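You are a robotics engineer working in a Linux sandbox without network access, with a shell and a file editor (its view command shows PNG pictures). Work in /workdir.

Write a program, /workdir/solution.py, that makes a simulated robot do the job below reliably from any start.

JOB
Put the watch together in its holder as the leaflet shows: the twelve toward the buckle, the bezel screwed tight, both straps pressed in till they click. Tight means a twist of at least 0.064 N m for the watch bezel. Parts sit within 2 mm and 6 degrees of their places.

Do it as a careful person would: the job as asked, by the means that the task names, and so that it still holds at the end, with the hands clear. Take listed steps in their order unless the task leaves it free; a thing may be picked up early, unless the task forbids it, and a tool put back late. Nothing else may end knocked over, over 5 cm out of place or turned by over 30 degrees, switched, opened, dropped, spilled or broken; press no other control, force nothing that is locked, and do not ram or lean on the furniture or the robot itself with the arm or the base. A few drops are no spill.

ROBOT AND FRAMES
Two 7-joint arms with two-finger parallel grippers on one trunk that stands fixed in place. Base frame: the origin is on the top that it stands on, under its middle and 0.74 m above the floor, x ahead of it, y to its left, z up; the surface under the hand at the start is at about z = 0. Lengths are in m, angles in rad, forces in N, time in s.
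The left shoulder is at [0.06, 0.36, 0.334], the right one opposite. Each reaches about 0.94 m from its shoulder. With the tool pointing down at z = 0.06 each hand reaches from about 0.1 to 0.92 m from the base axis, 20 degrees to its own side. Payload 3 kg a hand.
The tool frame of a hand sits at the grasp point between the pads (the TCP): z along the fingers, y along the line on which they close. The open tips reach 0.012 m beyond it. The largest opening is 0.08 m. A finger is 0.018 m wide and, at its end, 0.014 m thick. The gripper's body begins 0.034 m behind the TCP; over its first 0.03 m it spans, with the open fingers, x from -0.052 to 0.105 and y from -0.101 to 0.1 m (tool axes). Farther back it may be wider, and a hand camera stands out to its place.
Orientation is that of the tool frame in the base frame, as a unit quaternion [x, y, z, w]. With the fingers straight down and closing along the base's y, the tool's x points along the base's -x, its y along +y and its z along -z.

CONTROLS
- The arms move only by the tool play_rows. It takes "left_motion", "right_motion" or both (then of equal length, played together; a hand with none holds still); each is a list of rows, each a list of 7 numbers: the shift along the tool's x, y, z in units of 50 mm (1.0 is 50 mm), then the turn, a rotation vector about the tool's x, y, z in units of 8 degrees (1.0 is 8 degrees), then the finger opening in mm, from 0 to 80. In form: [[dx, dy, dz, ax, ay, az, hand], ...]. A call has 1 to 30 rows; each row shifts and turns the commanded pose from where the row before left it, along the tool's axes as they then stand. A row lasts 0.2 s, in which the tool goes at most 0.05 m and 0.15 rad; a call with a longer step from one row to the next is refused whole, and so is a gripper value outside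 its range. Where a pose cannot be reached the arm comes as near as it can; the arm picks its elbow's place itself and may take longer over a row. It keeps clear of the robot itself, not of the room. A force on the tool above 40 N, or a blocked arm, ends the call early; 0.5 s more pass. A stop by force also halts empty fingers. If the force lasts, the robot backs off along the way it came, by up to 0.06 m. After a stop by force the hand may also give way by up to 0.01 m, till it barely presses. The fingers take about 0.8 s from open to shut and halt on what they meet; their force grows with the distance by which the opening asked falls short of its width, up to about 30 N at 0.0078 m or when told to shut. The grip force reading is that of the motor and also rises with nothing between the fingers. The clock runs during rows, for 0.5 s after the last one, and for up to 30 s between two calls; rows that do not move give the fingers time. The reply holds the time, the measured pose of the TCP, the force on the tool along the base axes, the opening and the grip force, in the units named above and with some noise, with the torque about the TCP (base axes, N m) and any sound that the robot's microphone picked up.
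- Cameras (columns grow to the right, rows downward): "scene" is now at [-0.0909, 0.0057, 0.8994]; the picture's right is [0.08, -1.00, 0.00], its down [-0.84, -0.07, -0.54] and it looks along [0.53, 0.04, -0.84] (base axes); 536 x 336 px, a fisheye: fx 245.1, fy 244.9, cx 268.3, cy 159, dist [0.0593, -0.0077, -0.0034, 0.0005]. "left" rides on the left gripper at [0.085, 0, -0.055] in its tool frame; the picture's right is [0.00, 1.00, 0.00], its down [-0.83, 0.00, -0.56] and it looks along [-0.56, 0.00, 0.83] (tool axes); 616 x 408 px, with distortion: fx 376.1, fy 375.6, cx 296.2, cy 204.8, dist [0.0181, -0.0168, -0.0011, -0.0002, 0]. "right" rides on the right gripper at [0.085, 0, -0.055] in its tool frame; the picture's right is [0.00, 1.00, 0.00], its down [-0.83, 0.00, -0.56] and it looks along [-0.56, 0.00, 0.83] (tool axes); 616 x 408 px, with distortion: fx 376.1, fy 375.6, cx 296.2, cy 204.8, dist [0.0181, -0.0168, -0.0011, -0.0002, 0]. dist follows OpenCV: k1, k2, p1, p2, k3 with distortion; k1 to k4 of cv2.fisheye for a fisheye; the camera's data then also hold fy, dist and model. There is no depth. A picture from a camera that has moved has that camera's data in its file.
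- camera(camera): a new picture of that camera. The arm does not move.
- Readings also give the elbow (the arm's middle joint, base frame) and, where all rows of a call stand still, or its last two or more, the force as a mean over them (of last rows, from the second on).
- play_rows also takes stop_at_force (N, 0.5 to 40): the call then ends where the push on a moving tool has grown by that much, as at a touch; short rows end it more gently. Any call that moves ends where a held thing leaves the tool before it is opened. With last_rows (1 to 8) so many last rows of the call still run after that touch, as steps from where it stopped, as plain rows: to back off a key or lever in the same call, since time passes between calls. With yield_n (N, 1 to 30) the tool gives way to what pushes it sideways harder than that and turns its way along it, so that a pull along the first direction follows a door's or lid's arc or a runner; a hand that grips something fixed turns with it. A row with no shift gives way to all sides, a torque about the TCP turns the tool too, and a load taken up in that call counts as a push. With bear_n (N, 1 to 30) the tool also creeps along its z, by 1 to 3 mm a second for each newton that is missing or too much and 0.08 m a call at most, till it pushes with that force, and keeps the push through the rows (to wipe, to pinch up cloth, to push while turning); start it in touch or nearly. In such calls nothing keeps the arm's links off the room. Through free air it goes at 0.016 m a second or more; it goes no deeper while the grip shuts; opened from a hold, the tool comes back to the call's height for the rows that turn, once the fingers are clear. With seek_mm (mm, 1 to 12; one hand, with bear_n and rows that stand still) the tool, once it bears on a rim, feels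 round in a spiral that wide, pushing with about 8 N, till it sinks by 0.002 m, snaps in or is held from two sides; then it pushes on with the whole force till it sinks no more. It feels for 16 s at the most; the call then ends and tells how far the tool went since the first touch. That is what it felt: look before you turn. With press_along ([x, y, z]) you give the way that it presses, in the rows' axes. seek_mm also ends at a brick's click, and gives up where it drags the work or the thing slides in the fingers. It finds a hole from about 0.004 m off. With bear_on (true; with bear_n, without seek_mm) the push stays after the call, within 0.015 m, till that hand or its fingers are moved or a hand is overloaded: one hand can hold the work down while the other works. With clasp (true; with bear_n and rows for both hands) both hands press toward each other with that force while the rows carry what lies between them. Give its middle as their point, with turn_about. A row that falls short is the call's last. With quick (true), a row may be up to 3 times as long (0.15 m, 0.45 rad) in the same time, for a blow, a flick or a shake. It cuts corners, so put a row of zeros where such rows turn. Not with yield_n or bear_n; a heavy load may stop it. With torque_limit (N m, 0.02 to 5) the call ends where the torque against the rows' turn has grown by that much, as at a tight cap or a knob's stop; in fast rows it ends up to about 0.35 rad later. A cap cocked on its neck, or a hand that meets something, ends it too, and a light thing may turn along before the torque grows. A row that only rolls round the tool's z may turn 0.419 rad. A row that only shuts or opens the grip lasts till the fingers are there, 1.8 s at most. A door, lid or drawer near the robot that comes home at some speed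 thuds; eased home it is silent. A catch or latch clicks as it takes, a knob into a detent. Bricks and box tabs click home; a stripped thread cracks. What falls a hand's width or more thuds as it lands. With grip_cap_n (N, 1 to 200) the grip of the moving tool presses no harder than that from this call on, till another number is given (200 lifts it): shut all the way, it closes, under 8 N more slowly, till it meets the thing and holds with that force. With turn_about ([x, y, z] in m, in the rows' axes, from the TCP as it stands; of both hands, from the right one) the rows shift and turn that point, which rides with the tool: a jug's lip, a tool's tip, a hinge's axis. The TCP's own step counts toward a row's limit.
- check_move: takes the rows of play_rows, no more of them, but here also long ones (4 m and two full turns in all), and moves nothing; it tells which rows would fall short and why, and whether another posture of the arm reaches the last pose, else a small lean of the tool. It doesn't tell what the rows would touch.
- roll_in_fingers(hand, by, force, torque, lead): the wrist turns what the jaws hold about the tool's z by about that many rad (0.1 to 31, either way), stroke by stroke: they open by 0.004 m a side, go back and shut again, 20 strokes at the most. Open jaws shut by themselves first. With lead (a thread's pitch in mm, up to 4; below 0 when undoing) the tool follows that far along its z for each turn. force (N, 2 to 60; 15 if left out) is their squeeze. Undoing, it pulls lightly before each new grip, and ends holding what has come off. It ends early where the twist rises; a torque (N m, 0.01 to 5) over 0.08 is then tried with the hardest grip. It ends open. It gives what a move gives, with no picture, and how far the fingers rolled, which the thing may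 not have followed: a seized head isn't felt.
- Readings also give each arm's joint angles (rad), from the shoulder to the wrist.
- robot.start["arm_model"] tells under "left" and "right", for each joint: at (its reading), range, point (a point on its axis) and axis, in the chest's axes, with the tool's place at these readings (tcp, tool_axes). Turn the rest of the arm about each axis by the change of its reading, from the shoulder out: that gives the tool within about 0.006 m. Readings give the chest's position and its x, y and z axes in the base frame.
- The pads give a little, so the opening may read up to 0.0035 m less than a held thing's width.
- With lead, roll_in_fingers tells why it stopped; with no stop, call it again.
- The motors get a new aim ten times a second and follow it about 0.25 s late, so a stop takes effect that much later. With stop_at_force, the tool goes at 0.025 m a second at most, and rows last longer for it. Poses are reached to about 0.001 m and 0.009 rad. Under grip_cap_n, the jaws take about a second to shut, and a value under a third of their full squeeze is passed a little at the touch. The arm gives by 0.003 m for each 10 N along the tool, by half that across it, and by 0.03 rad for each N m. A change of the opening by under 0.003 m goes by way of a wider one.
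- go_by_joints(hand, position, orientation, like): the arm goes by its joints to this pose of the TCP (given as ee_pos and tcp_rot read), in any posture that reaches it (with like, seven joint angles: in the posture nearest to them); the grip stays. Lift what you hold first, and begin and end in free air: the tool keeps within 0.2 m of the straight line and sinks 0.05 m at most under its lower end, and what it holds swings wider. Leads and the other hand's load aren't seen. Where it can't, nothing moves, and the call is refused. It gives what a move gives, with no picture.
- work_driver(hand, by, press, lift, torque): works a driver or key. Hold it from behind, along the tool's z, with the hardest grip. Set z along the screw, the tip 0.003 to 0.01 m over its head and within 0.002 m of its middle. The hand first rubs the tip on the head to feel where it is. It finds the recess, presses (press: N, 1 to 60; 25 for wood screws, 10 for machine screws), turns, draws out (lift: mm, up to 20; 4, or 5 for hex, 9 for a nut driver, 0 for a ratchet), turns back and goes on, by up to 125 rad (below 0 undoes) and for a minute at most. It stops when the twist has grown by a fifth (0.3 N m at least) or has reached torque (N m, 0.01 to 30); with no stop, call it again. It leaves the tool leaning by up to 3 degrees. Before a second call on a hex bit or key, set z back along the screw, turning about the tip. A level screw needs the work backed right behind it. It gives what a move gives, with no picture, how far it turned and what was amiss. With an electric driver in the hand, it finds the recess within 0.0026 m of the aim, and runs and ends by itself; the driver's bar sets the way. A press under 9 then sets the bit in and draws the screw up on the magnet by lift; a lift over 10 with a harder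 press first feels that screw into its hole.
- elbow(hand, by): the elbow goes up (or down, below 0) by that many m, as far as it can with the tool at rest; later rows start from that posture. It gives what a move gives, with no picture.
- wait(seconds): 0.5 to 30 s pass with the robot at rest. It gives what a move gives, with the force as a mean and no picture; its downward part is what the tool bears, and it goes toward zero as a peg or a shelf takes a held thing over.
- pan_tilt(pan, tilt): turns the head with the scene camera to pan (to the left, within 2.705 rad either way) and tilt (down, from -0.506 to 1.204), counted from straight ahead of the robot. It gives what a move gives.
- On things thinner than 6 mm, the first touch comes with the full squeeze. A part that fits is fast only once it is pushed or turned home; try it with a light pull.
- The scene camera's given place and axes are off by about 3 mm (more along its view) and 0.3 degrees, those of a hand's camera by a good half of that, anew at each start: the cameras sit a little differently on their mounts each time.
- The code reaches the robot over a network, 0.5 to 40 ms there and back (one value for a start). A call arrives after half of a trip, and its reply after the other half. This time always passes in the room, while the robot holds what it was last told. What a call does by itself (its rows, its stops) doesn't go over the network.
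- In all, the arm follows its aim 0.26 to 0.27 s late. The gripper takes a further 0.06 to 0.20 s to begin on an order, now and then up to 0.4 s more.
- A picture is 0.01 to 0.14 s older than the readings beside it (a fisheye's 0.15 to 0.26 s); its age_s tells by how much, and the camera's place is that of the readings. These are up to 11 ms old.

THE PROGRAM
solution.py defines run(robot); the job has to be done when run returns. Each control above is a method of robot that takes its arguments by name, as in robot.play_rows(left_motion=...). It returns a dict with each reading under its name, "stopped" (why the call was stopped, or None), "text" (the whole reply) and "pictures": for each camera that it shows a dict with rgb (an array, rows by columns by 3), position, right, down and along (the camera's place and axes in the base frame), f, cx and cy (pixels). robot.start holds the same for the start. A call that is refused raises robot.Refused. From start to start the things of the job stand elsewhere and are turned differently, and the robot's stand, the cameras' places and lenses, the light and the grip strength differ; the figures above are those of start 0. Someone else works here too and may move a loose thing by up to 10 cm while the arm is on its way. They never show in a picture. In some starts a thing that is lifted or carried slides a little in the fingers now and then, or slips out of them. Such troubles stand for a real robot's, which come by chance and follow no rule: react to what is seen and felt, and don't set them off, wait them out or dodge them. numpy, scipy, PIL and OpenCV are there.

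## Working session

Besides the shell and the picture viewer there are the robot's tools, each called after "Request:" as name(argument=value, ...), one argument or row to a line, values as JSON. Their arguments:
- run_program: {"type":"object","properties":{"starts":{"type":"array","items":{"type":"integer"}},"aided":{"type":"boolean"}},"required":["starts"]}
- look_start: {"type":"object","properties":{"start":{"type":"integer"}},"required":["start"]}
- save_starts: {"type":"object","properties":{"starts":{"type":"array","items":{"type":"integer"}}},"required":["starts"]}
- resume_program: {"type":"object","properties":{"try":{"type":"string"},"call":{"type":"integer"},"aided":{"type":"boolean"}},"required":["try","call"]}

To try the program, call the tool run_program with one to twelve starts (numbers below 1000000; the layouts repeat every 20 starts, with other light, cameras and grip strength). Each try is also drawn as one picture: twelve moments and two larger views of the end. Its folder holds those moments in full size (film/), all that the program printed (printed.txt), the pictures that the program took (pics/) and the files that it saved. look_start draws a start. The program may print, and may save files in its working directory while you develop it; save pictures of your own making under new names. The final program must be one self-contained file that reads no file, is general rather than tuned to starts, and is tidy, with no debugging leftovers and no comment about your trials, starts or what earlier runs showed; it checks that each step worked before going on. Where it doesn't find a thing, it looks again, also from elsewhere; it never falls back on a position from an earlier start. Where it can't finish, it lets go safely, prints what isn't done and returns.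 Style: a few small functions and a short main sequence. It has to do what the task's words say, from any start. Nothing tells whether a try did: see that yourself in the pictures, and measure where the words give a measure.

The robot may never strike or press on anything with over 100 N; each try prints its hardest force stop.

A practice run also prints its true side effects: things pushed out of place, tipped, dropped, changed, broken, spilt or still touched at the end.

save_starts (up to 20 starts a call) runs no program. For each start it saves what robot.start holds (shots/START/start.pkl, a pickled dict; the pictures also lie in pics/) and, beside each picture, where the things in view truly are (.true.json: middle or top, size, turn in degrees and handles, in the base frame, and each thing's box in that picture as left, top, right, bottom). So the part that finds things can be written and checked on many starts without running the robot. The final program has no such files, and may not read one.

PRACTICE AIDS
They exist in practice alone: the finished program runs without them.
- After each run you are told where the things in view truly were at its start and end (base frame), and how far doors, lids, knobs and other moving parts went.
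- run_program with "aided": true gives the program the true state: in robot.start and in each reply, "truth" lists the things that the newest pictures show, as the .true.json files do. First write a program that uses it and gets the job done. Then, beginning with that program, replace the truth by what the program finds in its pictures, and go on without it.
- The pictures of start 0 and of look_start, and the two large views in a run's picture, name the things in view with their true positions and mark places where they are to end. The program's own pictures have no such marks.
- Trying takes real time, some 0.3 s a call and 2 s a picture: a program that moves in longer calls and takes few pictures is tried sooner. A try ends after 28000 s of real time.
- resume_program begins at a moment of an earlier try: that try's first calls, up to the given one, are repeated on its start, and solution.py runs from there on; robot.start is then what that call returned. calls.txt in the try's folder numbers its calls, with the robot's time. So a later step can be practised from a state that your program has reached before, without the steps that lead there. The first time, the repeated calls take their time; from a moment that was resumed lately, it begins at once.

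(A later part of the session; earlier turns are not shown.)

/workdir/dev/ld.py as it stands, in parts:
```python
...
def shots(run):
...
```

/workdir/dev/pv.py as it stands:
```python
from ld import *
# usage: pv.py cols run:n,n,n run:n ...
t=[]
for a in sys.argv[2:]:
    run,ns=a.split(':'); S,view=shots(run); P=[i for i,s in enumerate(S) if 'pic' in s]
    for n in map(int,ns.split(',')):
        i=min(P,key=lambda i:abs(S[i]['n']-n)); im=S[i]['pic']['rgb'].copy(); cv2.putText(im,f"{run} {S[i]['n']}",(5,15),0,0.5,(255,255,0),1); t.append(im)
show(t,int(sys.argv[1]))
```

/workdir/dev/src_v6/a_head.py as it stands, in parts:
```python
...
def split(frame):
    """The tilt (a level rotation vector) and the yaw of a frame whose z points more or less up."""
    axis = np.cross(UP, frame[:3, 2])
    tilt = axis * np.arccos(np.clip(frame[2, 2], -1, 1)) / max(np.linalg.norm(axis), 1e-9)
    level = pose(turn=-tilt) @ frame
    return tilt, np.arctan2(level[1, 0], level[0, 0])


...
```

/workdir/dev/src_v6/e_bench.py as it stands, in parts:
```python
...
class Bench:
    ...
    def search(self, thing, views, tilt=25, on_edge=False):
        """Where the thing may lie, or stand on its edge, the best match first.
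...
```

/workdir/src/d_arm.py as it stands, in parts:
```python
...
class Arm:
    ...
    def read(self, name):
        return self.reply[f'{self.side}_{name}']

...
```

```bash
cd /workdir; grep -v CHECK runs/062_start217/log.txt | cut -c1-200 | awk '/> pick_up bezel/{p=1} /> pick_up buckle/{p=0} p' | grep -v "settle"; ls runs/062_start222 runs/062_start222/film
```

```text
[138  194s] > pick_up bezel
[141  196s]   fit BEZEL [ 242.8 -117.9   22.4   -0.3   -0.3  -90.1] q=0.92 moved [-0.2  0.1 -0. ] [-0.  0. -0.] q0=0.91
[142  200s]     feel left 1 calls, err [-1.9 -0.1 -1.4] at [ 242.9 -119.9   39.    -0.    -0.   -90. ] 
[144  202s]     grip 0 0.0471 10.6 [-0.3, -0.1, 0.3] [0.03, -0.03, 0.05] left [ 1.   0.5  0.2  2.3 -0.2  0.4 -0.2]
[145  204s]         truth watch bezel [ 243. -118.   37.  -90.    0.]
[145  204s]     feel left 1 calls, err [ 0.1  0.1 -0.3] at [ 242.9 -118.9   48.3   -0.    -0.   -90. ] 
[145  204s] > screw_on bezel
[146  206s]     play_rows stopped in row 3 (left hand): the held thing left the tool HEARD None [ 244.  -118.3   76. ] [-0.5, 0.3, 0.7] [-0.01, 0.03, 0.01] 0.0307 [ 1.   0.4  0.2  2.3 -0.2  0.4 -0.2]
[146  206s]         truth watch bezel [ 251. -112.   24.  -82.   30.]
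[147  207s]     grip 59 0.0594 0.0 [-0.1, -0.6, 0.3] [0.0, -0.01, -0.01] left [ 1.   0.4  0.2  2.3 -0.2  0.4 -0.2]
[153  211s]   fit BEZEL [ 248.6 -117.    61.2    8.4   -1.9  -90.1] q=0.15 moved [ 4.6  0.3  0.8] [ 8.7 -1.6  0.1] q0=0.05
[153  211s]   fit BEZEL [ 246.5 -115.2   59.4   52.6    0.5  -90. ] q=0.43 moved [ 2.5  2.2 -1. ] [ 52.9   0.7   0.2] q0=0.05
[153  211s] > search bezel
[153  211s] < search [ 249.8 -113.1   21.2  -15.8   24.4  -90. ]
[158  218s]   fit BEZEL [ 249.7 -113.2   20.7  -16.1   24.2  -89.9] q=0.97 moved [-0.1 -0.1 -0.4] [-0.3 -0.2  0.2] q0=0.97
[158  218s] > pick_up bezel
[161  220s]   fit BEZEL [ 249.6 -113.1   20.8  -16.1   24.2  -89.9] q=0.97 moved [-0.1  0.   0. ] [ 0. -0. -0.] q0=0.97
[162  224s]     feel left 1 calls, err [-0.1  0.7  1.9] at [ 251.6 -112.7   31.3   -0.3   -0.  -119.7] 
[165  232s]         truth watch bezel [ 249. -115.   26.  -75.   21.]
[165  232s]     grip 0 0.0478 11.0 [-3.3, 2.9, 1.0] [0.0, -0.02, -0.07] left [ 0.9  0.5  0.2  2.3 -0.3  0.4 -0.7]
[166  233s]     play_rows stopped in row 3 (left hand): TOUCH HEARD None [ 251.4 -111.9   33.3] [-1.1, -0.1, -0.3] [0.0, 0.02, -0.02] 0.0473 [ 0.9  0.5  0.2  2.3 -0.3  0.4 -0.7]
[166  233s]         truth watch bezel [ 249. -116.   26.  -72.   15.]
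[166  233s]         truth buckle strap [369. -63.  24. -90.   0.]
[166  233s]     feel left 1 calls, err [ 0.2  1.1  9.4] at [ 251.4 -111.9   33.3   -0.1    0.1 -120.1] True
[167  234s]     grip 59 0.0595 0.1 [0.4, 0.1, -0.8] [-0.04, 0.01, -0.02] left [ 0.9  0.5  0.2  2.3 -0.3  0.4 -0.7]
[174  239s]   fit BEZEL [ 248.5 -116.8   22.3   -9.1   12.4  -89.8] q=0.98 moved [-1.  -3.9  1. ] [  7.3 -11.7   0.3] q0=0.13
[174  239s] > pick_up bezel
[177  242s]   fit BEZEL [ 248.1 -116.5   22.3   -9.1   12.4  -89.8] q=0.96 moved [-0.4  0.3  0. ] [ 0.  0.  0.] q0=0.95
[178  246s]     feel left 1 calls, err [ 1.3 -0.7 -1.7] at [ 248.5 -115.    37.9   -0.     0.2  -89.8] 
[180  248s]         truth watch bezel [ 249. -116.   26.  -72.   18.]
[180  248s]     grip 0 0.045 8.5 [-1.3, 1.0, 3.6] [-0.01, -0.07, 0.02] left [ 1.   0.5  0.2  2.3 -0.3  0.4 -0.2]
[181  250s]     play_rows stopped in row 3 (left hand): the held thing left the tool HEARD None [ 249.7 -115.4   39.5] [-0.5, -0.3, 0.0] [-0.06, -0.01, -0.02] 0.0338 [ 1.   0.5  0.2  2.3 -0.3  0.4 -0.
[181  250s]         truth watch bezel [ 257. -114.   23.  -74.   29.]
[182  251s]     grip 59 0.0591 0.0 [1.1, -0.2, -0.1] [0.01, -0.02, -0.02] left [ 1.   0.5  0.2  2.3 -0.3  0.4 -0.2]
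[189  255s]   fit BEZEL [ 255.6 -114.3   20.1  -11.    24.9  -90.6] q=0.98 moved [ 6.1  2.3 -4.3] [-2.3 12.3 -1.5] q0=0.01
[189  255s] > pick_up bezel
[192  258s]   fit BEZEL [ 255.6 -114.    20.   -11.    24.9  -90.6] q=0.98 moved [ 0.1  0.3 -0.1] [-0. -0. -0.] q0=0.97
[193  262s]     feel left 1 calls, err [-1.3  1.1  0.8] at [ 256.8 -115.3   32.     0.    -0.1 -135.8] 
[195  265s]         truth watch movement [240.  49.  34. -90.   0.]
[195  265s]         truth dial rim [240.  48.  38. -89.   0.]
[195  265s]         truth watch glass [240.  48.  40. -89.   0.]
[195  265s]         truth watch bezel [ 255. -114.   24.  -66.   31.]
[195  265s]         truth open watch case [238.  48.  35. -90.   0.]
[195  265s]         truth watch board [290.  48.  18. -89.   0.]
[195  265s]     grip 0 0.0477 10.5 [-2.0, 5.4, 1.7] [0.07, 0.09, -0.05] left [ 0.8  0.5  0.3  2.3 -0.4  0.4 -0.9]
[196  267s]         truth watch bezel [ 255. -116.   34.  -65.   31.]
[196  267s]     feel left 1 calls, err [-0.7  1.4  0.2] at [ 257.2 -113.9   41.5    0.     0.  -135.5] 
[196  267s] > lay_flat bezel
[196  267s] > lay_down
[197  268s]         truth watch bezel [ 256. -114.   68.  -65.   31.]
[199  270s]         truth watch bezel [ 309. -111.   70.  -65.   31.]
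[201  277s]     play_rows stopped in row 30 (left hand): TOUCH HEARD None [ 309.  -109.    22.8] [1.0, -0.6, 0.7] [0.01, -0.02, 0.01] 0.0471 [ 0.7  0.6  0.3  2.2 -0.4  0.4 -1. ]
[201  277s]         truth watch bezel [ 307. -111.   16.  -65.    7.]
[201  277s]     feel left 1 calls, err [-1.3 -0.3 -1.9] at [ 309.  -109.    22.8   -0.1   -0.  -135.5] True
[202  278s]         truth watch bezel [ 306. -111.   13.  -65.    0.]
[202  278s]     grip 59 0.059 0.2 [0.0, 1.3, 0.6] [0.01, 0.0, 0.01] left [ 0.7  0.6  0.3  2.2 -0.4  0.4 -1. ]
[209  284s]   fit BEZEL [ 306.9 -112.4    7.    -0.7   -1.5  -90.4] q=0.76 moved [-0.3 -2.2 -1. ] [-0.7 -1.5 -0. ] q0=0.57
[209  284s] > pick_up bezel
[212  287s]   fit BEZEL [ 307.4 -112.2    7.    -0.7   -1.5  -90.4] q=0.99 moved [ 0.4  0.2  0. ] [ 0.  0.  0.] q0=0.99
[213  292s]     feel left 1 calls, err [ 0.2  1.6 -0.1] at [ 307.8 -111.1   22.2   -0.1    0.   -45.5] 
[215  295s]     grip 0 0.0471 10.9 [-0.2, -0.1, 0.7] [0.0, 0.03, -0.02] left [ 1.   0.6  0.1  2.2 -0.1  0.4  0.4]
[216  296s]         truth watch bezel [ 306. -112.   22.  -65.    0.]
[216  296s]     feel left 1 calls, err [ 0.4 -1.1  0.6] at [ 306.6 -112.8   31.6    0.     0.   -45.2] 
[216  296s] > screw_on bezel
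[217  298s]         truth watch bezel [ 305. -112.   67.  -65.    0.]
[218  301s]         truth watch bezel [238.  52.  66. -65.   2.]
[219  301s]   fit CASE [240.3  47.9  40.9   0.    0.  -89.6] q=0.89 moved [ 2.1 -1.8  0. ] [ 0.   0.   0.5] q0=0.20
[220  302s]         truth watch bezel [238.  53.  80. -65.   2.]
[222  304s]         truth watch bezel [212.   0.  81. -65.   2.]
[224  306s]         truth watch bezel [284.  72.  81. -65.   2.]
[225  306s]   fit CASE [240.2  47.7  41.2   0.    0.  -89.5] q=0.91 moved [ 2.  -2.   0.2] [ 0.   0.   0.6] q0=-0.01
[225  306s]   fit BEZEL IN HAND q=0.98 moved [ 1.9 -0.2 -1.9] [ 0.9  1.7 -0. ] q0=0.96
[226  308s]         truth watch bezel [240.  48.  55. -64.   2.]
[227  310s]         truth watch bezel [240.  49.  49. -64.   2.]
[249  332s]         truth watch bezel [240.  48.  42. -64.   0.]
[250  333s]     grip 59 0.0592 0.1 [0.3, -0.2, 0.9] [0.02, -0.01, 0.0] left [ 0.9  0.2  0.1  2.8 -0.1  0.2  0.3]
[250  333s] > tighten bezel
[256  341s]     grip 0 0.0473 11.2 [-0.7, -0.7, -0.2] [-0.03, -0.02, 0.02] left [ 1.   0.2  0.   2.8 -0.1  0.1  0.8]
[257  346s]         truth watch movement [240.  47.  34. -90.   0.]
[257  346s]         truth watch bezel [ 240.   48.   42.  156.    0.]
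[258  347s]     grip 61 0.0611 0.1 [0.4, 0.4, 0.4] [-0.01, 0.03, -0.01] left [ 0.4  0.2  0.5  2.8 -0.7  0.2 -1.3]
[261  355s]     grip 0 0.047 11.0 [-0.5, 0.6, -0.2] [0.01, -0.01, 0.02] left [ 0.9  0.2  0.1  2.8 -0.1  0.1  0.8]
[262  360s]         truth watch bezel [ 240.   48.   41.   16.    0.]
[263  361s]     grip 61 0.061 0.0 [-1.0, 0.1, 0.3] [-0.04, 0.02, 0.03] left [ 0.4  0.2  0.5  2.8 -0.7  0.2 -1.3]
[271  374s]     grip 0 0.0466 10.6 [0.1, -0.7, 0.6] [0.0, -0.01, -0.02] left [ 0.9  0.2  0.1  2.8 -0.1  0.1  0.8]
[272  379s]         truth watch bezel [ 240.   48.   41. -125.    0.]
[273  380s]     grip 61 0.0617 0.1 [0.2, -0.4, -0.8] [-0.01, 0.03, 0.03] left [ 0.3  0.2  0.5  2.8 -0.7  0.2 -1.2]
[275  387s]     grip 0 0.0465 10.6 [0.4, 0.6, -0.2] [-0.03, -0.02, -0.01] left [ 0.9  0.2  0.1  2.8 -0.1  0.1  0.8]
[276  392s]         truth watch bezel [ 240.   47.   41.   97.    0.]
[277  393s]     grip 61 0.0617 0.1 [1.0, 0.7, -1.3] [-0.03, -0.01, 0.0] left [ 0.3  0.3  0.5  2.8 -0.7  0.2 -1.2]
[284  405s]     grip 0 0.0468 10.4 [0.4, -0.3, -0.1] [0.04, 0.0, 0.01] left [ 0.9  0.2  0.1  2.8 -0.2  0.1  0.8]
[285  410s]         truth watch glass [240.  49.  40. -91.   0.]
[285  410s]         truth watch bezel [240.  48.  40. -42.   0.]
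[286  410s]     grip 61 0.0608 0.0 [0.3, -0.2, 0.5] [-0.02, 0.0, -0.01] left [ 0.3  0.3  0.6  2.8 -0.7  0.2 -1.2]
[289  418s]     grip 0 0.0472 11.0 [0.4, 0.0, -0.1] [0.02, 0.02, 0.02] left [ 0.9  0.2  0.1  2.8 -0.2  0.1  0.8]
[290  420s]     play_rows stopped in row 5 (left hand): the torque grew by the amount asked HEARD None [ 240.2   48.1   51.3] [0.0, 0.7, -0.1] [-0.01, 0.05, -0.01] 0.0472 [ 0.8  0.2  0.2  2.8 -0.3  0.
[290  420s]         truth watch glass [240.  49.  40. -89.   0.]
[290  420s]         truth watch bezel [240.  48.  40. -64.   0.]
[291  422s]     play_rows  HEARD None [ 240.3   47.9   51.4] [-0.2, -0.1, 0.3] [-0.02, 0.02, 0.19] 0.0469 [ 0.7  0.2  0.2  2.8 -0.4  0.1  0.3]
[291  422s]         truth watch movement [240.  48.  34. -92.   0.]
[291  422s]         truth dial rim [240.  48.  38. -91.   0.]
[291  422s]         truth watch glass [240.  49.  40. -91.   0.]
[292  423s]     grip 61 0.0608 0.2 [-0.4, -0.2, -0.3] [0.0, 0.03, 0.03] left [ 0.7  0.2  0.2  2.8 -0.4  0.1  0.3]
[295  428s]         truth watch glass [240.  47.  40. -90.   0.]
[295  428s]     grip 0 0.0468 11.0 [1.0, -0.4, 0.3] [0.01, 0.04, -0.04] left [ 0.9  0.2  0.1  2.8 -0.2  0.1  0.8]
[296  428s]     play_rows stopped in row 2 (left hand): the torque grew by the amount asked HEARD None [ 240.2   47.7   51.9] [0.5, 0.0, 0.4] [0.0, -0.01, -0.08] 0.0467 [ 0.8  0.2  0.1  2.8 -0.2  0.1 
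[296  428s]         truth watch movement [240.  48.  35. -89.   0.]
[296  428s]         truth dial rim [240.  47.  38. -88.   0.]
[296  428s]         truth watch glass [240.  47.  41. -88.   0.]
[296  428s]         truth watch bezel [240.  48.  40. -61.   0.]
[296  428s]         truth open watch case [238.  47.  35. -88.   0.]
[297  430s]     play_rows  HEARD None [ 240.3   47.7   51.8] [0.7, 0.3, 0.0] [-0.02, 0.0, 0.2] 0.0468 [ 0.8  0.2  0.2  2.8 -0.3  0.1  0.6]
[297  430s]         truth watch movement [240.  48.  34. -91.   0.]
[297  430s]         truth dial rim [240.  47.  38. -90.   0.]
[297  430s]         truth watch glass [240.  47.  40. -90.   0.]
[297  430s]         truth watch bezel [240.  48.  40. -65.   0.]
[297  430s]         truth open watch case [238.  48.  35. -90.   0.]
[298  431s]     grip 61 0.0608 0.1 [-0.9, -0.3, 0.4] [-0.01, 0.02, 0.01] left [ 0.8  0.2  0.2  2.8 -0.3  0.1  0.6]
[299  432s] > looks_seated bezel
[305  437s]   fit CASE [240.   47.6  41.    0.    0.  -90.2] q=0.89 moved [-0.2 -0.1 -0.2] [ 0.   0.  -0.7] q0=0.85
[305  437s]   fit BEZEL [240.1  47.5  35.9   0.    0.  -90.2] q=0.87 moved [ 0.2 -0.  -0.1] [ 0.  0. -0.] q0=0.86
[305  437s] < looks_seated True
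[310  441s]   fit BUCKLE_STRAP [369.5 -18.8  20.1  -0.7   0.2 -89.5] q=0.90 moved [ 2.7 -1.1  0.5] [ 0.2 -0.2  0.3] q0=0.04
runs/062_start222:
calls.txt
film
film.png
log.txt
pics
printed.txt
shots.pkl
solution.py

runs/062_start222/film:
00_0s.png
01_16s.png
02_67s.png
03_92s.png
04_116s.png
05_145s.png
06_181s.png
07_224s.png
08_279s.png
09_346s.png
10_429s.png
11_506s.png
```

```bash
cd /workdir/dev; python - <<'E'
from ld import *
S,view=shots('062_start222')
for s in S:
    if 'pic' in s and 100<s['n']<240: print(s['n'], s['side'], s['load'], s['truth'].get('watch glass'), s['truth'].get('dial rim'), s['truth'].get('watch movement'))
E
sed -n '138,150p;160,180p' ../runs/062_start222/calls.txt | cut -c1-200; python pv.py 2 062_start222:134,162,233,235; ls ../runs/062_start222/pics | wc -l;  grep -h "feel.*True" -A0 ../runs/06[02]*/log.txt | head -0; for r in ../runs/06[02]*; do awk '/> feels_seated/{p=1} p&&/fit CASE/{z=$0} p&&/feel /{print FILENAME, $0; p=0}' $r/log.txt; done | cut -c1-150
```

```text
104 right None [313.   0.  24. -90.   0.] [238.   0.  38. -90.   0.] [238.   0.  34. -91.   0.]
106 right None [313.   0.  24. -90.   0.] [238.   0.  38. -90.   0.] [238.   0.  34. -91.   0.]
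109 right None [313.   0.  24. -90.   0.] [238.   0.  38. -90.   0.] [238.   0.  34. -91.   0.]
111 right None [313.   0.  24. -90.   0.] [238.   0.  38. -90.   0.] [238.   0.  34. -91.   0.]
114 right None [313.   0.  24. -90.   0.] [238.   0.  38. -90.   0.] [238.   0.  34. -91.   0.]
122 right glass [237.   1.  69. -90.   2.] [238.   0.  38. -90.   0.] [238.   0.  34. -91.   0.]
134 right None [238.   0.  40. -90.   0.] [238.   0.  38. -90.   0.] [238.   0.  34. -91.   0.]
136 right None [238.   0.  40. -90.   0.] [238.   0.  38. -90.   0.] [238.   0.  34. -91.   0.]
150 left None [238.   0.  40. -90.   0.] [238.   0.  38. -90.   0.] [237.   0.  34. -91.   0.]
152 left None [238.   0.  40. -90.   0.] [238.   0.  38. -90.   0.] [237.   0.  34. -91.   0.]
155 left None [238.   0.  40. -90.   0.] [238.   0.  38. -90.   0.] [237.   0.  34. -91.   0.]
162 left bezel [238.   0.  40. -90.   0.] [238.   0.  38. -90.   0.] [237.   0.  34. -91.   0.]
233 left None [ 239.   -3.   42. -130.    1.] [238.   0.  38. -91.   0.] [238.   0.  34. -92.   0.]
235 left None [ 239.   -3.   42. -130.    1.] [238.   0.  38. -91.   0.] [238.   0.  34. -92.   0.]
238 left None [ 239.   -3.   42. -130.    1.] [238.   0.  38. -91.   0.] [238.   0.  34. -92.   0.]
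138 187.3 s play_rows
139 188.2 s play_rows
140 189.5 s play_rows
141 190.5 s play_rows
142 192.9 s play_rows
143 194.2 s play_rows
144 195.9 s play_rows
145 198.1 s play_rows
146 199.8 s go_by_joints
147 202.0 s go_by_joints
148 202.0 s check_move
149 205.3 s play_rows
150 205.3 s camera
160 218.0 s play_rows
161 221.1 s play_rows
162 221.1 s camera
163 222.5 s play_rows
164 224.1 s play_rows
165 225.0 s play_rows
166 225.9 s play_rows
167 226.9 s play_rows
168 227.8 s play_rows
169 228.7 s play_rows
170 229.7 s play_rows
171 230.6 s play_rows
172 231.5 s play_rows
173 232.5 s play_rows
174 233.4 s play_rows
175 234.3 s play_rows
176 236.9 s play_rows
177 237.8 s play_rows
178 238.9 s play_rows
179 238.9 s check_move
180 242.1 s play_rows
126
../runs/060_start200/log.txt [143  195s]     feel right 1 calls, err [ 0.5 -1.2 -3.7] at [239.1  -0.9  53.7   0.    0.2  90. ] True
../runs/060_start201/log.txt [142  194s]     feel right 1 calls, err [-0.3 -0.2 -3.8] at [238.4   0.1  53.9  -0.1   0.1  90.2] True
../runs/060_start202/log.txt [132  184s]     feel right 1 calls, err [-0.5 -0.5 -3.3] at [238.5  -0.1  53.7   0.2  -0.1  90. ] True
../runs/060_start203/log.txt [145  194s]     feel right 1 calls, err [ 0.4 -0.5 -3.9] at [ 188.5   99.7   53.6    0.2    0.2   89.7] True
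../runs/060_start204/log.txt [704 1048s]     feel right 1 calls, err [-0.2  0.2 -3.7] at [137.3  46.5  53.9   0.2  -0.2  90.4] True
../runs/060_start205/log.txt [143  195s]     feel right 1 calls, err [ 1.  -1.2 -4.2] at [139.1  49.1  53.9   0.1  -0.1  89.7] True
../runs/060_start206/log.txt [144  189s]     feel right 1 calls, err [ 0.5  0.7 -3.9] at [187.3  49.3  53.9  -0.   -0.2  89.9] True
../runs/060_start207/log.txt [130  178s]     feel right 1 calls, err [-0.5 -0.5 -4.3] at [238.7   0.5  53.9  -0.3   0.   89.8] True
../runs/060_start208/log.txt [138  186s]     feel right 1 calls, err [-0.3  0.3 -4.1] at [237.3 100.3  53.8   0.1  -0.2  89.9] True
../runs/060_start209/log.txt [127  175s]     feel right 1 calls, err [-1.  -0.2 -4. ] at [ 238.5   50.9   53.9    0.     0.2   90. ] True
../runs/060_start210/log.txt [140  189s]     feel right 1 calls, err [ 0.3  0.2 -3.7] at [ 237.7  149.7   53.7    0.     0.2   90. ] True
../runs/060_start211/log.txt [140  189s]     feel right 1 calls, err [-0.6 -0.1 -4.3] at [ 238.1  100.7   53.9    0.     0.2   89.8] True
../runs/062_start212/log.txt [138  191s]     feel right 1 calls, err [-1.   0.6 -3.5] at [237.6   1.   53.6   0.2  -0.   89.8] True
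../runs/062_start215/log.txt [143  191s]     feel right 1 calls, err [ 0.3 -2.  -3.6] at [240.1 149.3  53.7   0.1  -0.1  90. ] True
../runs/062_start216/log.txt [126  178s]     feel right 1 calls, err [-0.4  0.  -3.9] at [237.9   0.2  53.8   0.1  -0.1  90.1] True
../runs/062_start217/log.txt [128  182s]     feel right 1 calls, err [-0.5 -0.  -3.9] at [238.2  50.2  53.8   0.1  -0.1  90.2] True
../runs/062_start218/log.txt [135  186s]     feel right 1 calls, err [-0.9  1.  -3.5] at [186.7  50.3  53.9   0.1  -0.1  90. ] True
../runs/062_start219/log.txt [132  190s]     feel left 1 calls, err [ 0.6  0.9 -3.7] at [188.9   0.7  53.7   0.3  -0.2 -90. ] True
../runs/062_start220/log.txt [140  190s]     feel right 1 calls, err [-0.1  0.4 -3.9] at [237.7  -0.1  53.8   0.1  -0.2  89.8] True
../runs/062_start221/log.txt [133  186s]     feel right 1 calls, err [-0.2 -0.1 -3.9] at [238.    0.2  53.7   0.2  -0.   89.9] True
../runs/062_start222/log.txt [142  193s]     feel right 1 calls, err [ 0.5 -0.9 -4.3] at [238.9  -0.6  54.    0.    0.2  89.8] True
../runs/062_start228/log.txt [140  190s]     feel right 1 calls, err [-2.   0.6 -3.8] at [237.4 101.7  53.9  -0.   -0.3  89.8] True
../runs/062_start233/log.txt [123  178s]     feel right 1 calls, err [-0.1 -0.1 -3.7] at [238.   -0.3  53.9   0.1  -0.2  89.8] True
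../runs/062_start234/log.txt [146  190s]     feel right 1 calls, err [ 0.5 -0.9 -4. ] at [239.1 199.2  53.7   0.   -0.   89.9] True
```

View /workdir/pics/z.png

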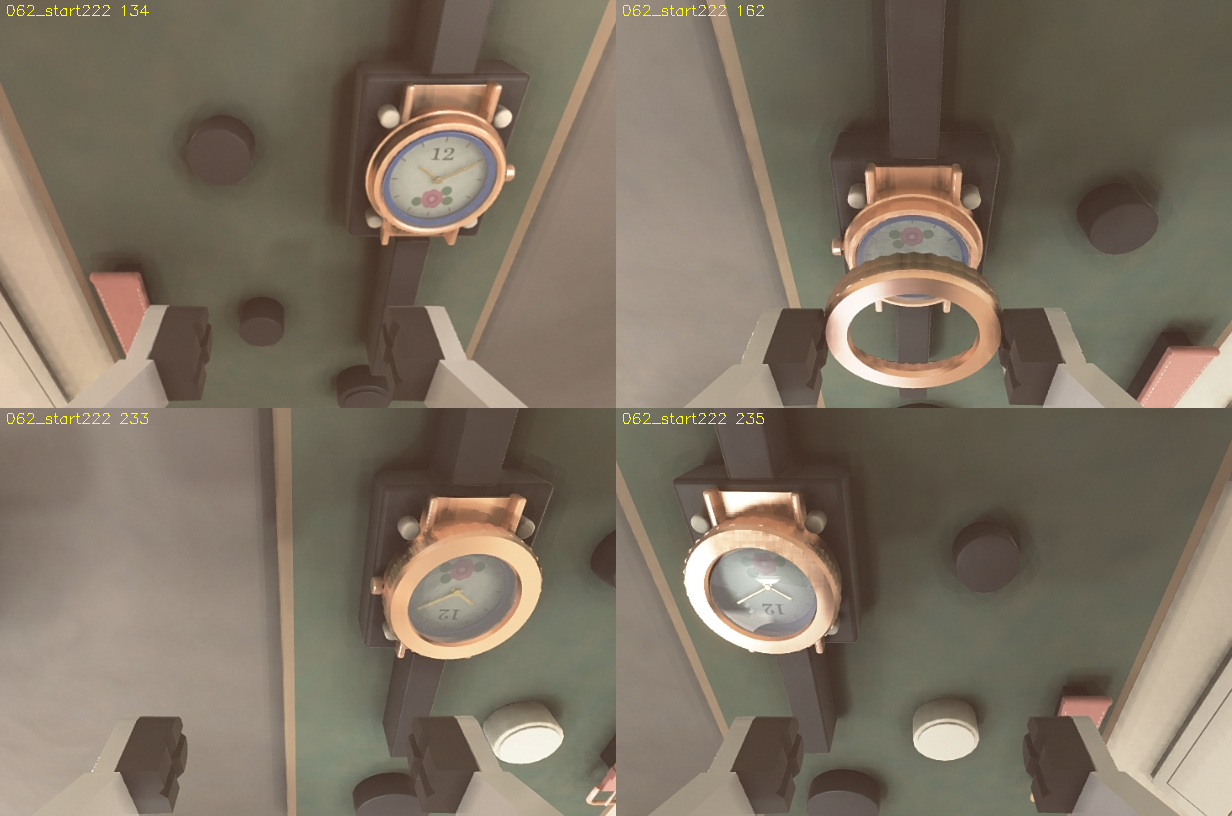

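```bash
cd /workdir; python - <<'E'
import re,glob,numpy as np
n=0
for f in sorted(glob.glob('runs/*/log.txt')):
    L=open(f).read().split('\n')
    idx=[i for i,l in enumerate(L) if '> screw_on' in l]
    if not idx: continue
    if not any('truth watch bezel' in l for l in L): continue
    i0=idx[-1]
    i1=next((i for i in range(i0,len(L)) if '> pick_up buckle' in L[i] or 'last seen' in L[i]),len(L))
    def vec(l): return np.array(re.search(r'\[([-\d. ]+)\]\s*$',l)[1].split(),float)
    g=[(l[:11],vec(l)) for l in L[i0:i1] if 'truth watch glass' in l]
    b=[vec(l) for l in L[i0:i1] if 'truth watch bezel' in l]
    yaws=[v[3] for v in b if v[2]<44]
    tot=sum(((a-c+30)%360-30) for a,c in zip(yaws,yaws[1:]))
    above=[v for v in b if v[2]>=44]; on=[v for v in b if v[2]<44]
    n+=1
    odd=[(t,v) for t,v in g if v[2]>=41 or v[4]>1]
    print(f[5:-8], 'turned',tot, 'land shift', (on[0][:2]-above[-1][:2]) if on and above else None, 'glass moves',len(g), [(t,v.tolist()) for t,v in odd[:2]])
print(n)
E
```

```text
023_start100 turned 204.0 land shift [0. 7.] glass moves 2 [('[155  223s]', [238.0, -8.0, 42.0, -88.0, 5.0])]
023_start28 turned 1.0 land shift [0. 1.] glass moves 0 []
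025_start120 turned 718.0 land shift [-1. -1.] glass moves 1 []
027_start33 turned 718.0 land shift [-1. -1.] glass moves 1 []
030_start21 turned 721.0 land shift [0. 0.] glass moves 0 []
030_start22 turned 720.0 land shift [0. 0.] glass moves 5 [('[223  309s]', [238.0, 0.0, 41.0, -88.0, 0.0]), ('[224  310s]', [238.0, -1.0, 41.0, -90.0, 0.0])]
031_start21 turned 720.0 land shift [0. 0.] glass moves 9 [('[159  202s]', [238.0, 3.0, 41.0, -90.0, 4.0]), ('[217  310s]', [238.0, 0.0, 41.0, -90.0, 0.0])]
031_start22 turned 720.0 land shift [-1.  0.] glass moves 5 [('[220  304s]', [238.0, 0.0, 41.0, -92.0, 1.0]), ('[225  311s]', [238.0, 0.0, 41.0, -90.0, 0.0])]
031_start23 turned 720.0 land shift [-1.  1.] glass moves 3 []
031_start25 turned 721.0 land shift [-1.  0.] glass moves 3 []
034_start4 turned 722.0 land shift [1. 0.] glass moves 0 []
034_start6 turned 721.0 land shift [1. 0.] glass moves 0 []
034_start7 turned 721.0 land shift [-1.  1.] glass moves 1 []
034_start8 turned 721.0 land shift [0. 0.] glass moves 23 [('[212  314s]', [238.0, 99.0, 41.0, -92.0, 1.0]), ('[223  328s]', [238.0, 100.0, 41.0, -90.0, 1.0])]
037_start10 turned 721.0 land shift [ 1. -1.] glass moves 2 [('[233  312s]', [238.0, 150.0, 41.0, -94.0, 1.0])]
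037_start11 turned 721.0 land shift [0. 0.] glass moves 5 [('[219  304s]', [238.0, 101.0, 41.0, -90.0, 0.0]), ('[220  306s]', [238.0, 101.0, 41.0, -92.0, 1.0])]
037_start12 turned 721.0 land shift [0. 0.] glass moves 2 [('[198  292s]', [238.0, 1.0, 41.0, -89.0, 0.0])]
037_start14 turned 721.0 land shift [ 0. -1.] glass moves 4 []
037_start15 turned 721.0 land shift [0. 1.] glass moves 1 []
037_start16 turned 722.0 land shift [1. 0.] glass moves 2 []
037_start17 turned 721.0 land shift [-1. -2.] glass moves 1 []
037_start18 turned 720.0 land shift [0. 0.] glass moves 5 [('[154  197s]', [187.0, 47.0, 41.0, -88.0, 5.0]), ('[171  240s]', [187.0, 49.0, 41.0, -91.0, 3.0])]
037_start19 turned 722.0 land shift [-1.  0.] glass moves 3 [('[202  294s]', [188.0, 0.0, 41.0, -90.0, 0.0]), ('[203  296s]', [189.0, 1.0, 41.0, -92.0, 0.0])]
037_start9 turned 721.0 land shift [0. 0.] glass moves 3 [('[193  287s]', [238.0, 51.0, 41.0, -90.0, 0.0])]
043_start40 turned 722.0 land shift [-1.  1.] glass moves 5 [('[150  212s]', [237.0, 4.0, 41.0, -96.0, 5.0])]
043_start45 turned 720.0 land shift [0. 0.] glass moves 4 [('[202  318s]', [138.0, 50.0, 41.0, -87.0, 0.0])]
043_start48 turned 721.0 land shift [0. 0.] glass moves 0 []
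043_start53 turned 721.0 land shift [-1.  0.] glass moves 4 []
043_start54 turned 721.0 land shift [1. 0.] glass moves 0 []
043_start57 turned 721.0 land shift [0. 0.] glass moves 1 []
043_start63 turned 720.0 land shift [0. 0.] glass moves 4 []
043_start71 turned 721.0 land shift [-1.  0.] glass moves 4 [('[232  333s]', [238.0, 101.0, 41.0, -88.0, 0.0])]
057_start80 turned 721.0 land shift [0. 0.] glass moves 5 [('[198  272s]', [238.0, -4.0, 41.0, -89.0, 4.0]), ('[210  296s]', [238.0, -1.0, 41.0, -88.0, 2.0])]
057_start83 turned 721.0 land shift [-1.  0.] glass moves 1 []
057_start84 turned 721.0 land shift [0. 1.] glass moves 1 []
057_start88 turned 721.0 land shift [-1.  1.] glass moves 3 [('[196  300s]', [238.0, 99.0, 41.0, -90.0, 0.0])]
057_start94 turned 722.0 land shift [0. 0.] glass moves 0 []
057_start99 turned 721.0 land shift [0. 1.] glass moves 1 []
060_start200 turned 721.0 land shift [0. 0.] glass moves 2 []
060_start201 turned 722.0 land shift [-1.  0.] glass moves 8 [('[166  228s]', [236.0, -2.0, 41.0, -89.0, 4.0]), ('[191  277s]', [237.0, -1.0, 41.0, -94.0, 4.0])]
060_start202 turned 721.0 land shift [0. 0.] glass moves 0 []
060_start203 turned 721.0 land shift [ 0. -1.] glass moves 5 [('[230  340s]', [188.0, 100.0, 41.0, -90.0, 0.0])]
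060_start204 turned 867.0 land shift [0. 0.] glass moves 4 []
060_start205 turned 721.0 land shift [0. 0.] glass moves 5 [('[175  237s]', [138.0, 48.0, 41.0, -87.0, 3.0]), ('[240  357s]', [137.0, 50.0, 41.0, -85.0, 1.0])]
060_start206 turned 721.0 land shift [0. 1.] glass moves 4 [('[245  344s]', [188.0, 50.0, 41.0, -87.0, 0.0])]
060_start207 turned 721.0 land shift [0. 0.] glass moves 6 []
060_start208 turned 721.0 land shift [1. 0.] glass moves 2 [('[211  313s]', [238.0, 99.0, 41.0, -88.0, 0.0])]
060_start209 turned 721.0 land shift [-1.  1.] glass moves 5 []
060_start210 turned 721.0 land shift [ 0. -1.] glass moves 2 [('[199  303s]', [238.0, 150.0, 41.0, -89.0, 0.0]), ('[200  305s]', [238.0, 150.0, 41.0, -91.0, 0.0])]
060_start211 turned 721.0 land shift [ 0. -1.] glass moves 5 []
062_start212 turned 722.0 land shift [0. 1.] glass moves 3 [('[224  336s]', [238.0, 1.0, 41.0, -91.0, 0.0])]
062_start215 turned 722.0 land shift [-1.  1.] glass moves 2 []
062_start216 turned 721.0 land shift [-1.  0.] glass moves 1 []
062_start217 turned 721.0 land shift [ 0. -1.] glass moves 6 [('[296  428s]', [240.0, 47.0, 41.0, -88.0, 0.0])]
062_start218 turned 721.0 land shift [ 0. -1.] glass moves 0 []
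062_start219 turned 721.0 land shift [0. 1.] glass moves 3 [('[159  222s]', [191.0, -1.0, 41.0, -96.0, 5.0]), ('[188  271s]', [189.0, 0.0, 41.0, -97.0, 3.0])]
062_start220 turned 721.0 land shift [-1.  0.] glass moves 5 [('[244  350s]', [238.0, 0.0, 41.0, -90.0, 0.0])]
062_start221 turned 721.0 land shift [0. 0.] glass moves 5 []
062_start222 turned 461.0 land shift [0. 1.] glass moves 8 [('[176  237s]', [241.0, -3.0, 41.0, -90.0, 5.0]), ('[195  268s]', [240.0, -1.0, 41.0, -91.0, 5.0])]
062_start228 turned 721.0 land shift [0. 0.] glass moves 2 [('[235  338s]', [238.0, 99.0, 42.0, -91.0, 1.0])]
062_start233 turned 721.0 land shift [0. 1.] glass moves 4 []
062_start234 turned 721.0 land shift [-1.  0.] glass moves 2 [('[216  314s]', [238.0, 200.0, 41.0, -88.0, 0.0])]
62
```

```bash
cd /workdir; ls; ls pics | head -60
```

```text
build.sh
dev
pics
runs
shots
solution.py
src
start0
all0.png
all1.png
leaf.png
parts.png
rooms.png
z.png
z2.png
```

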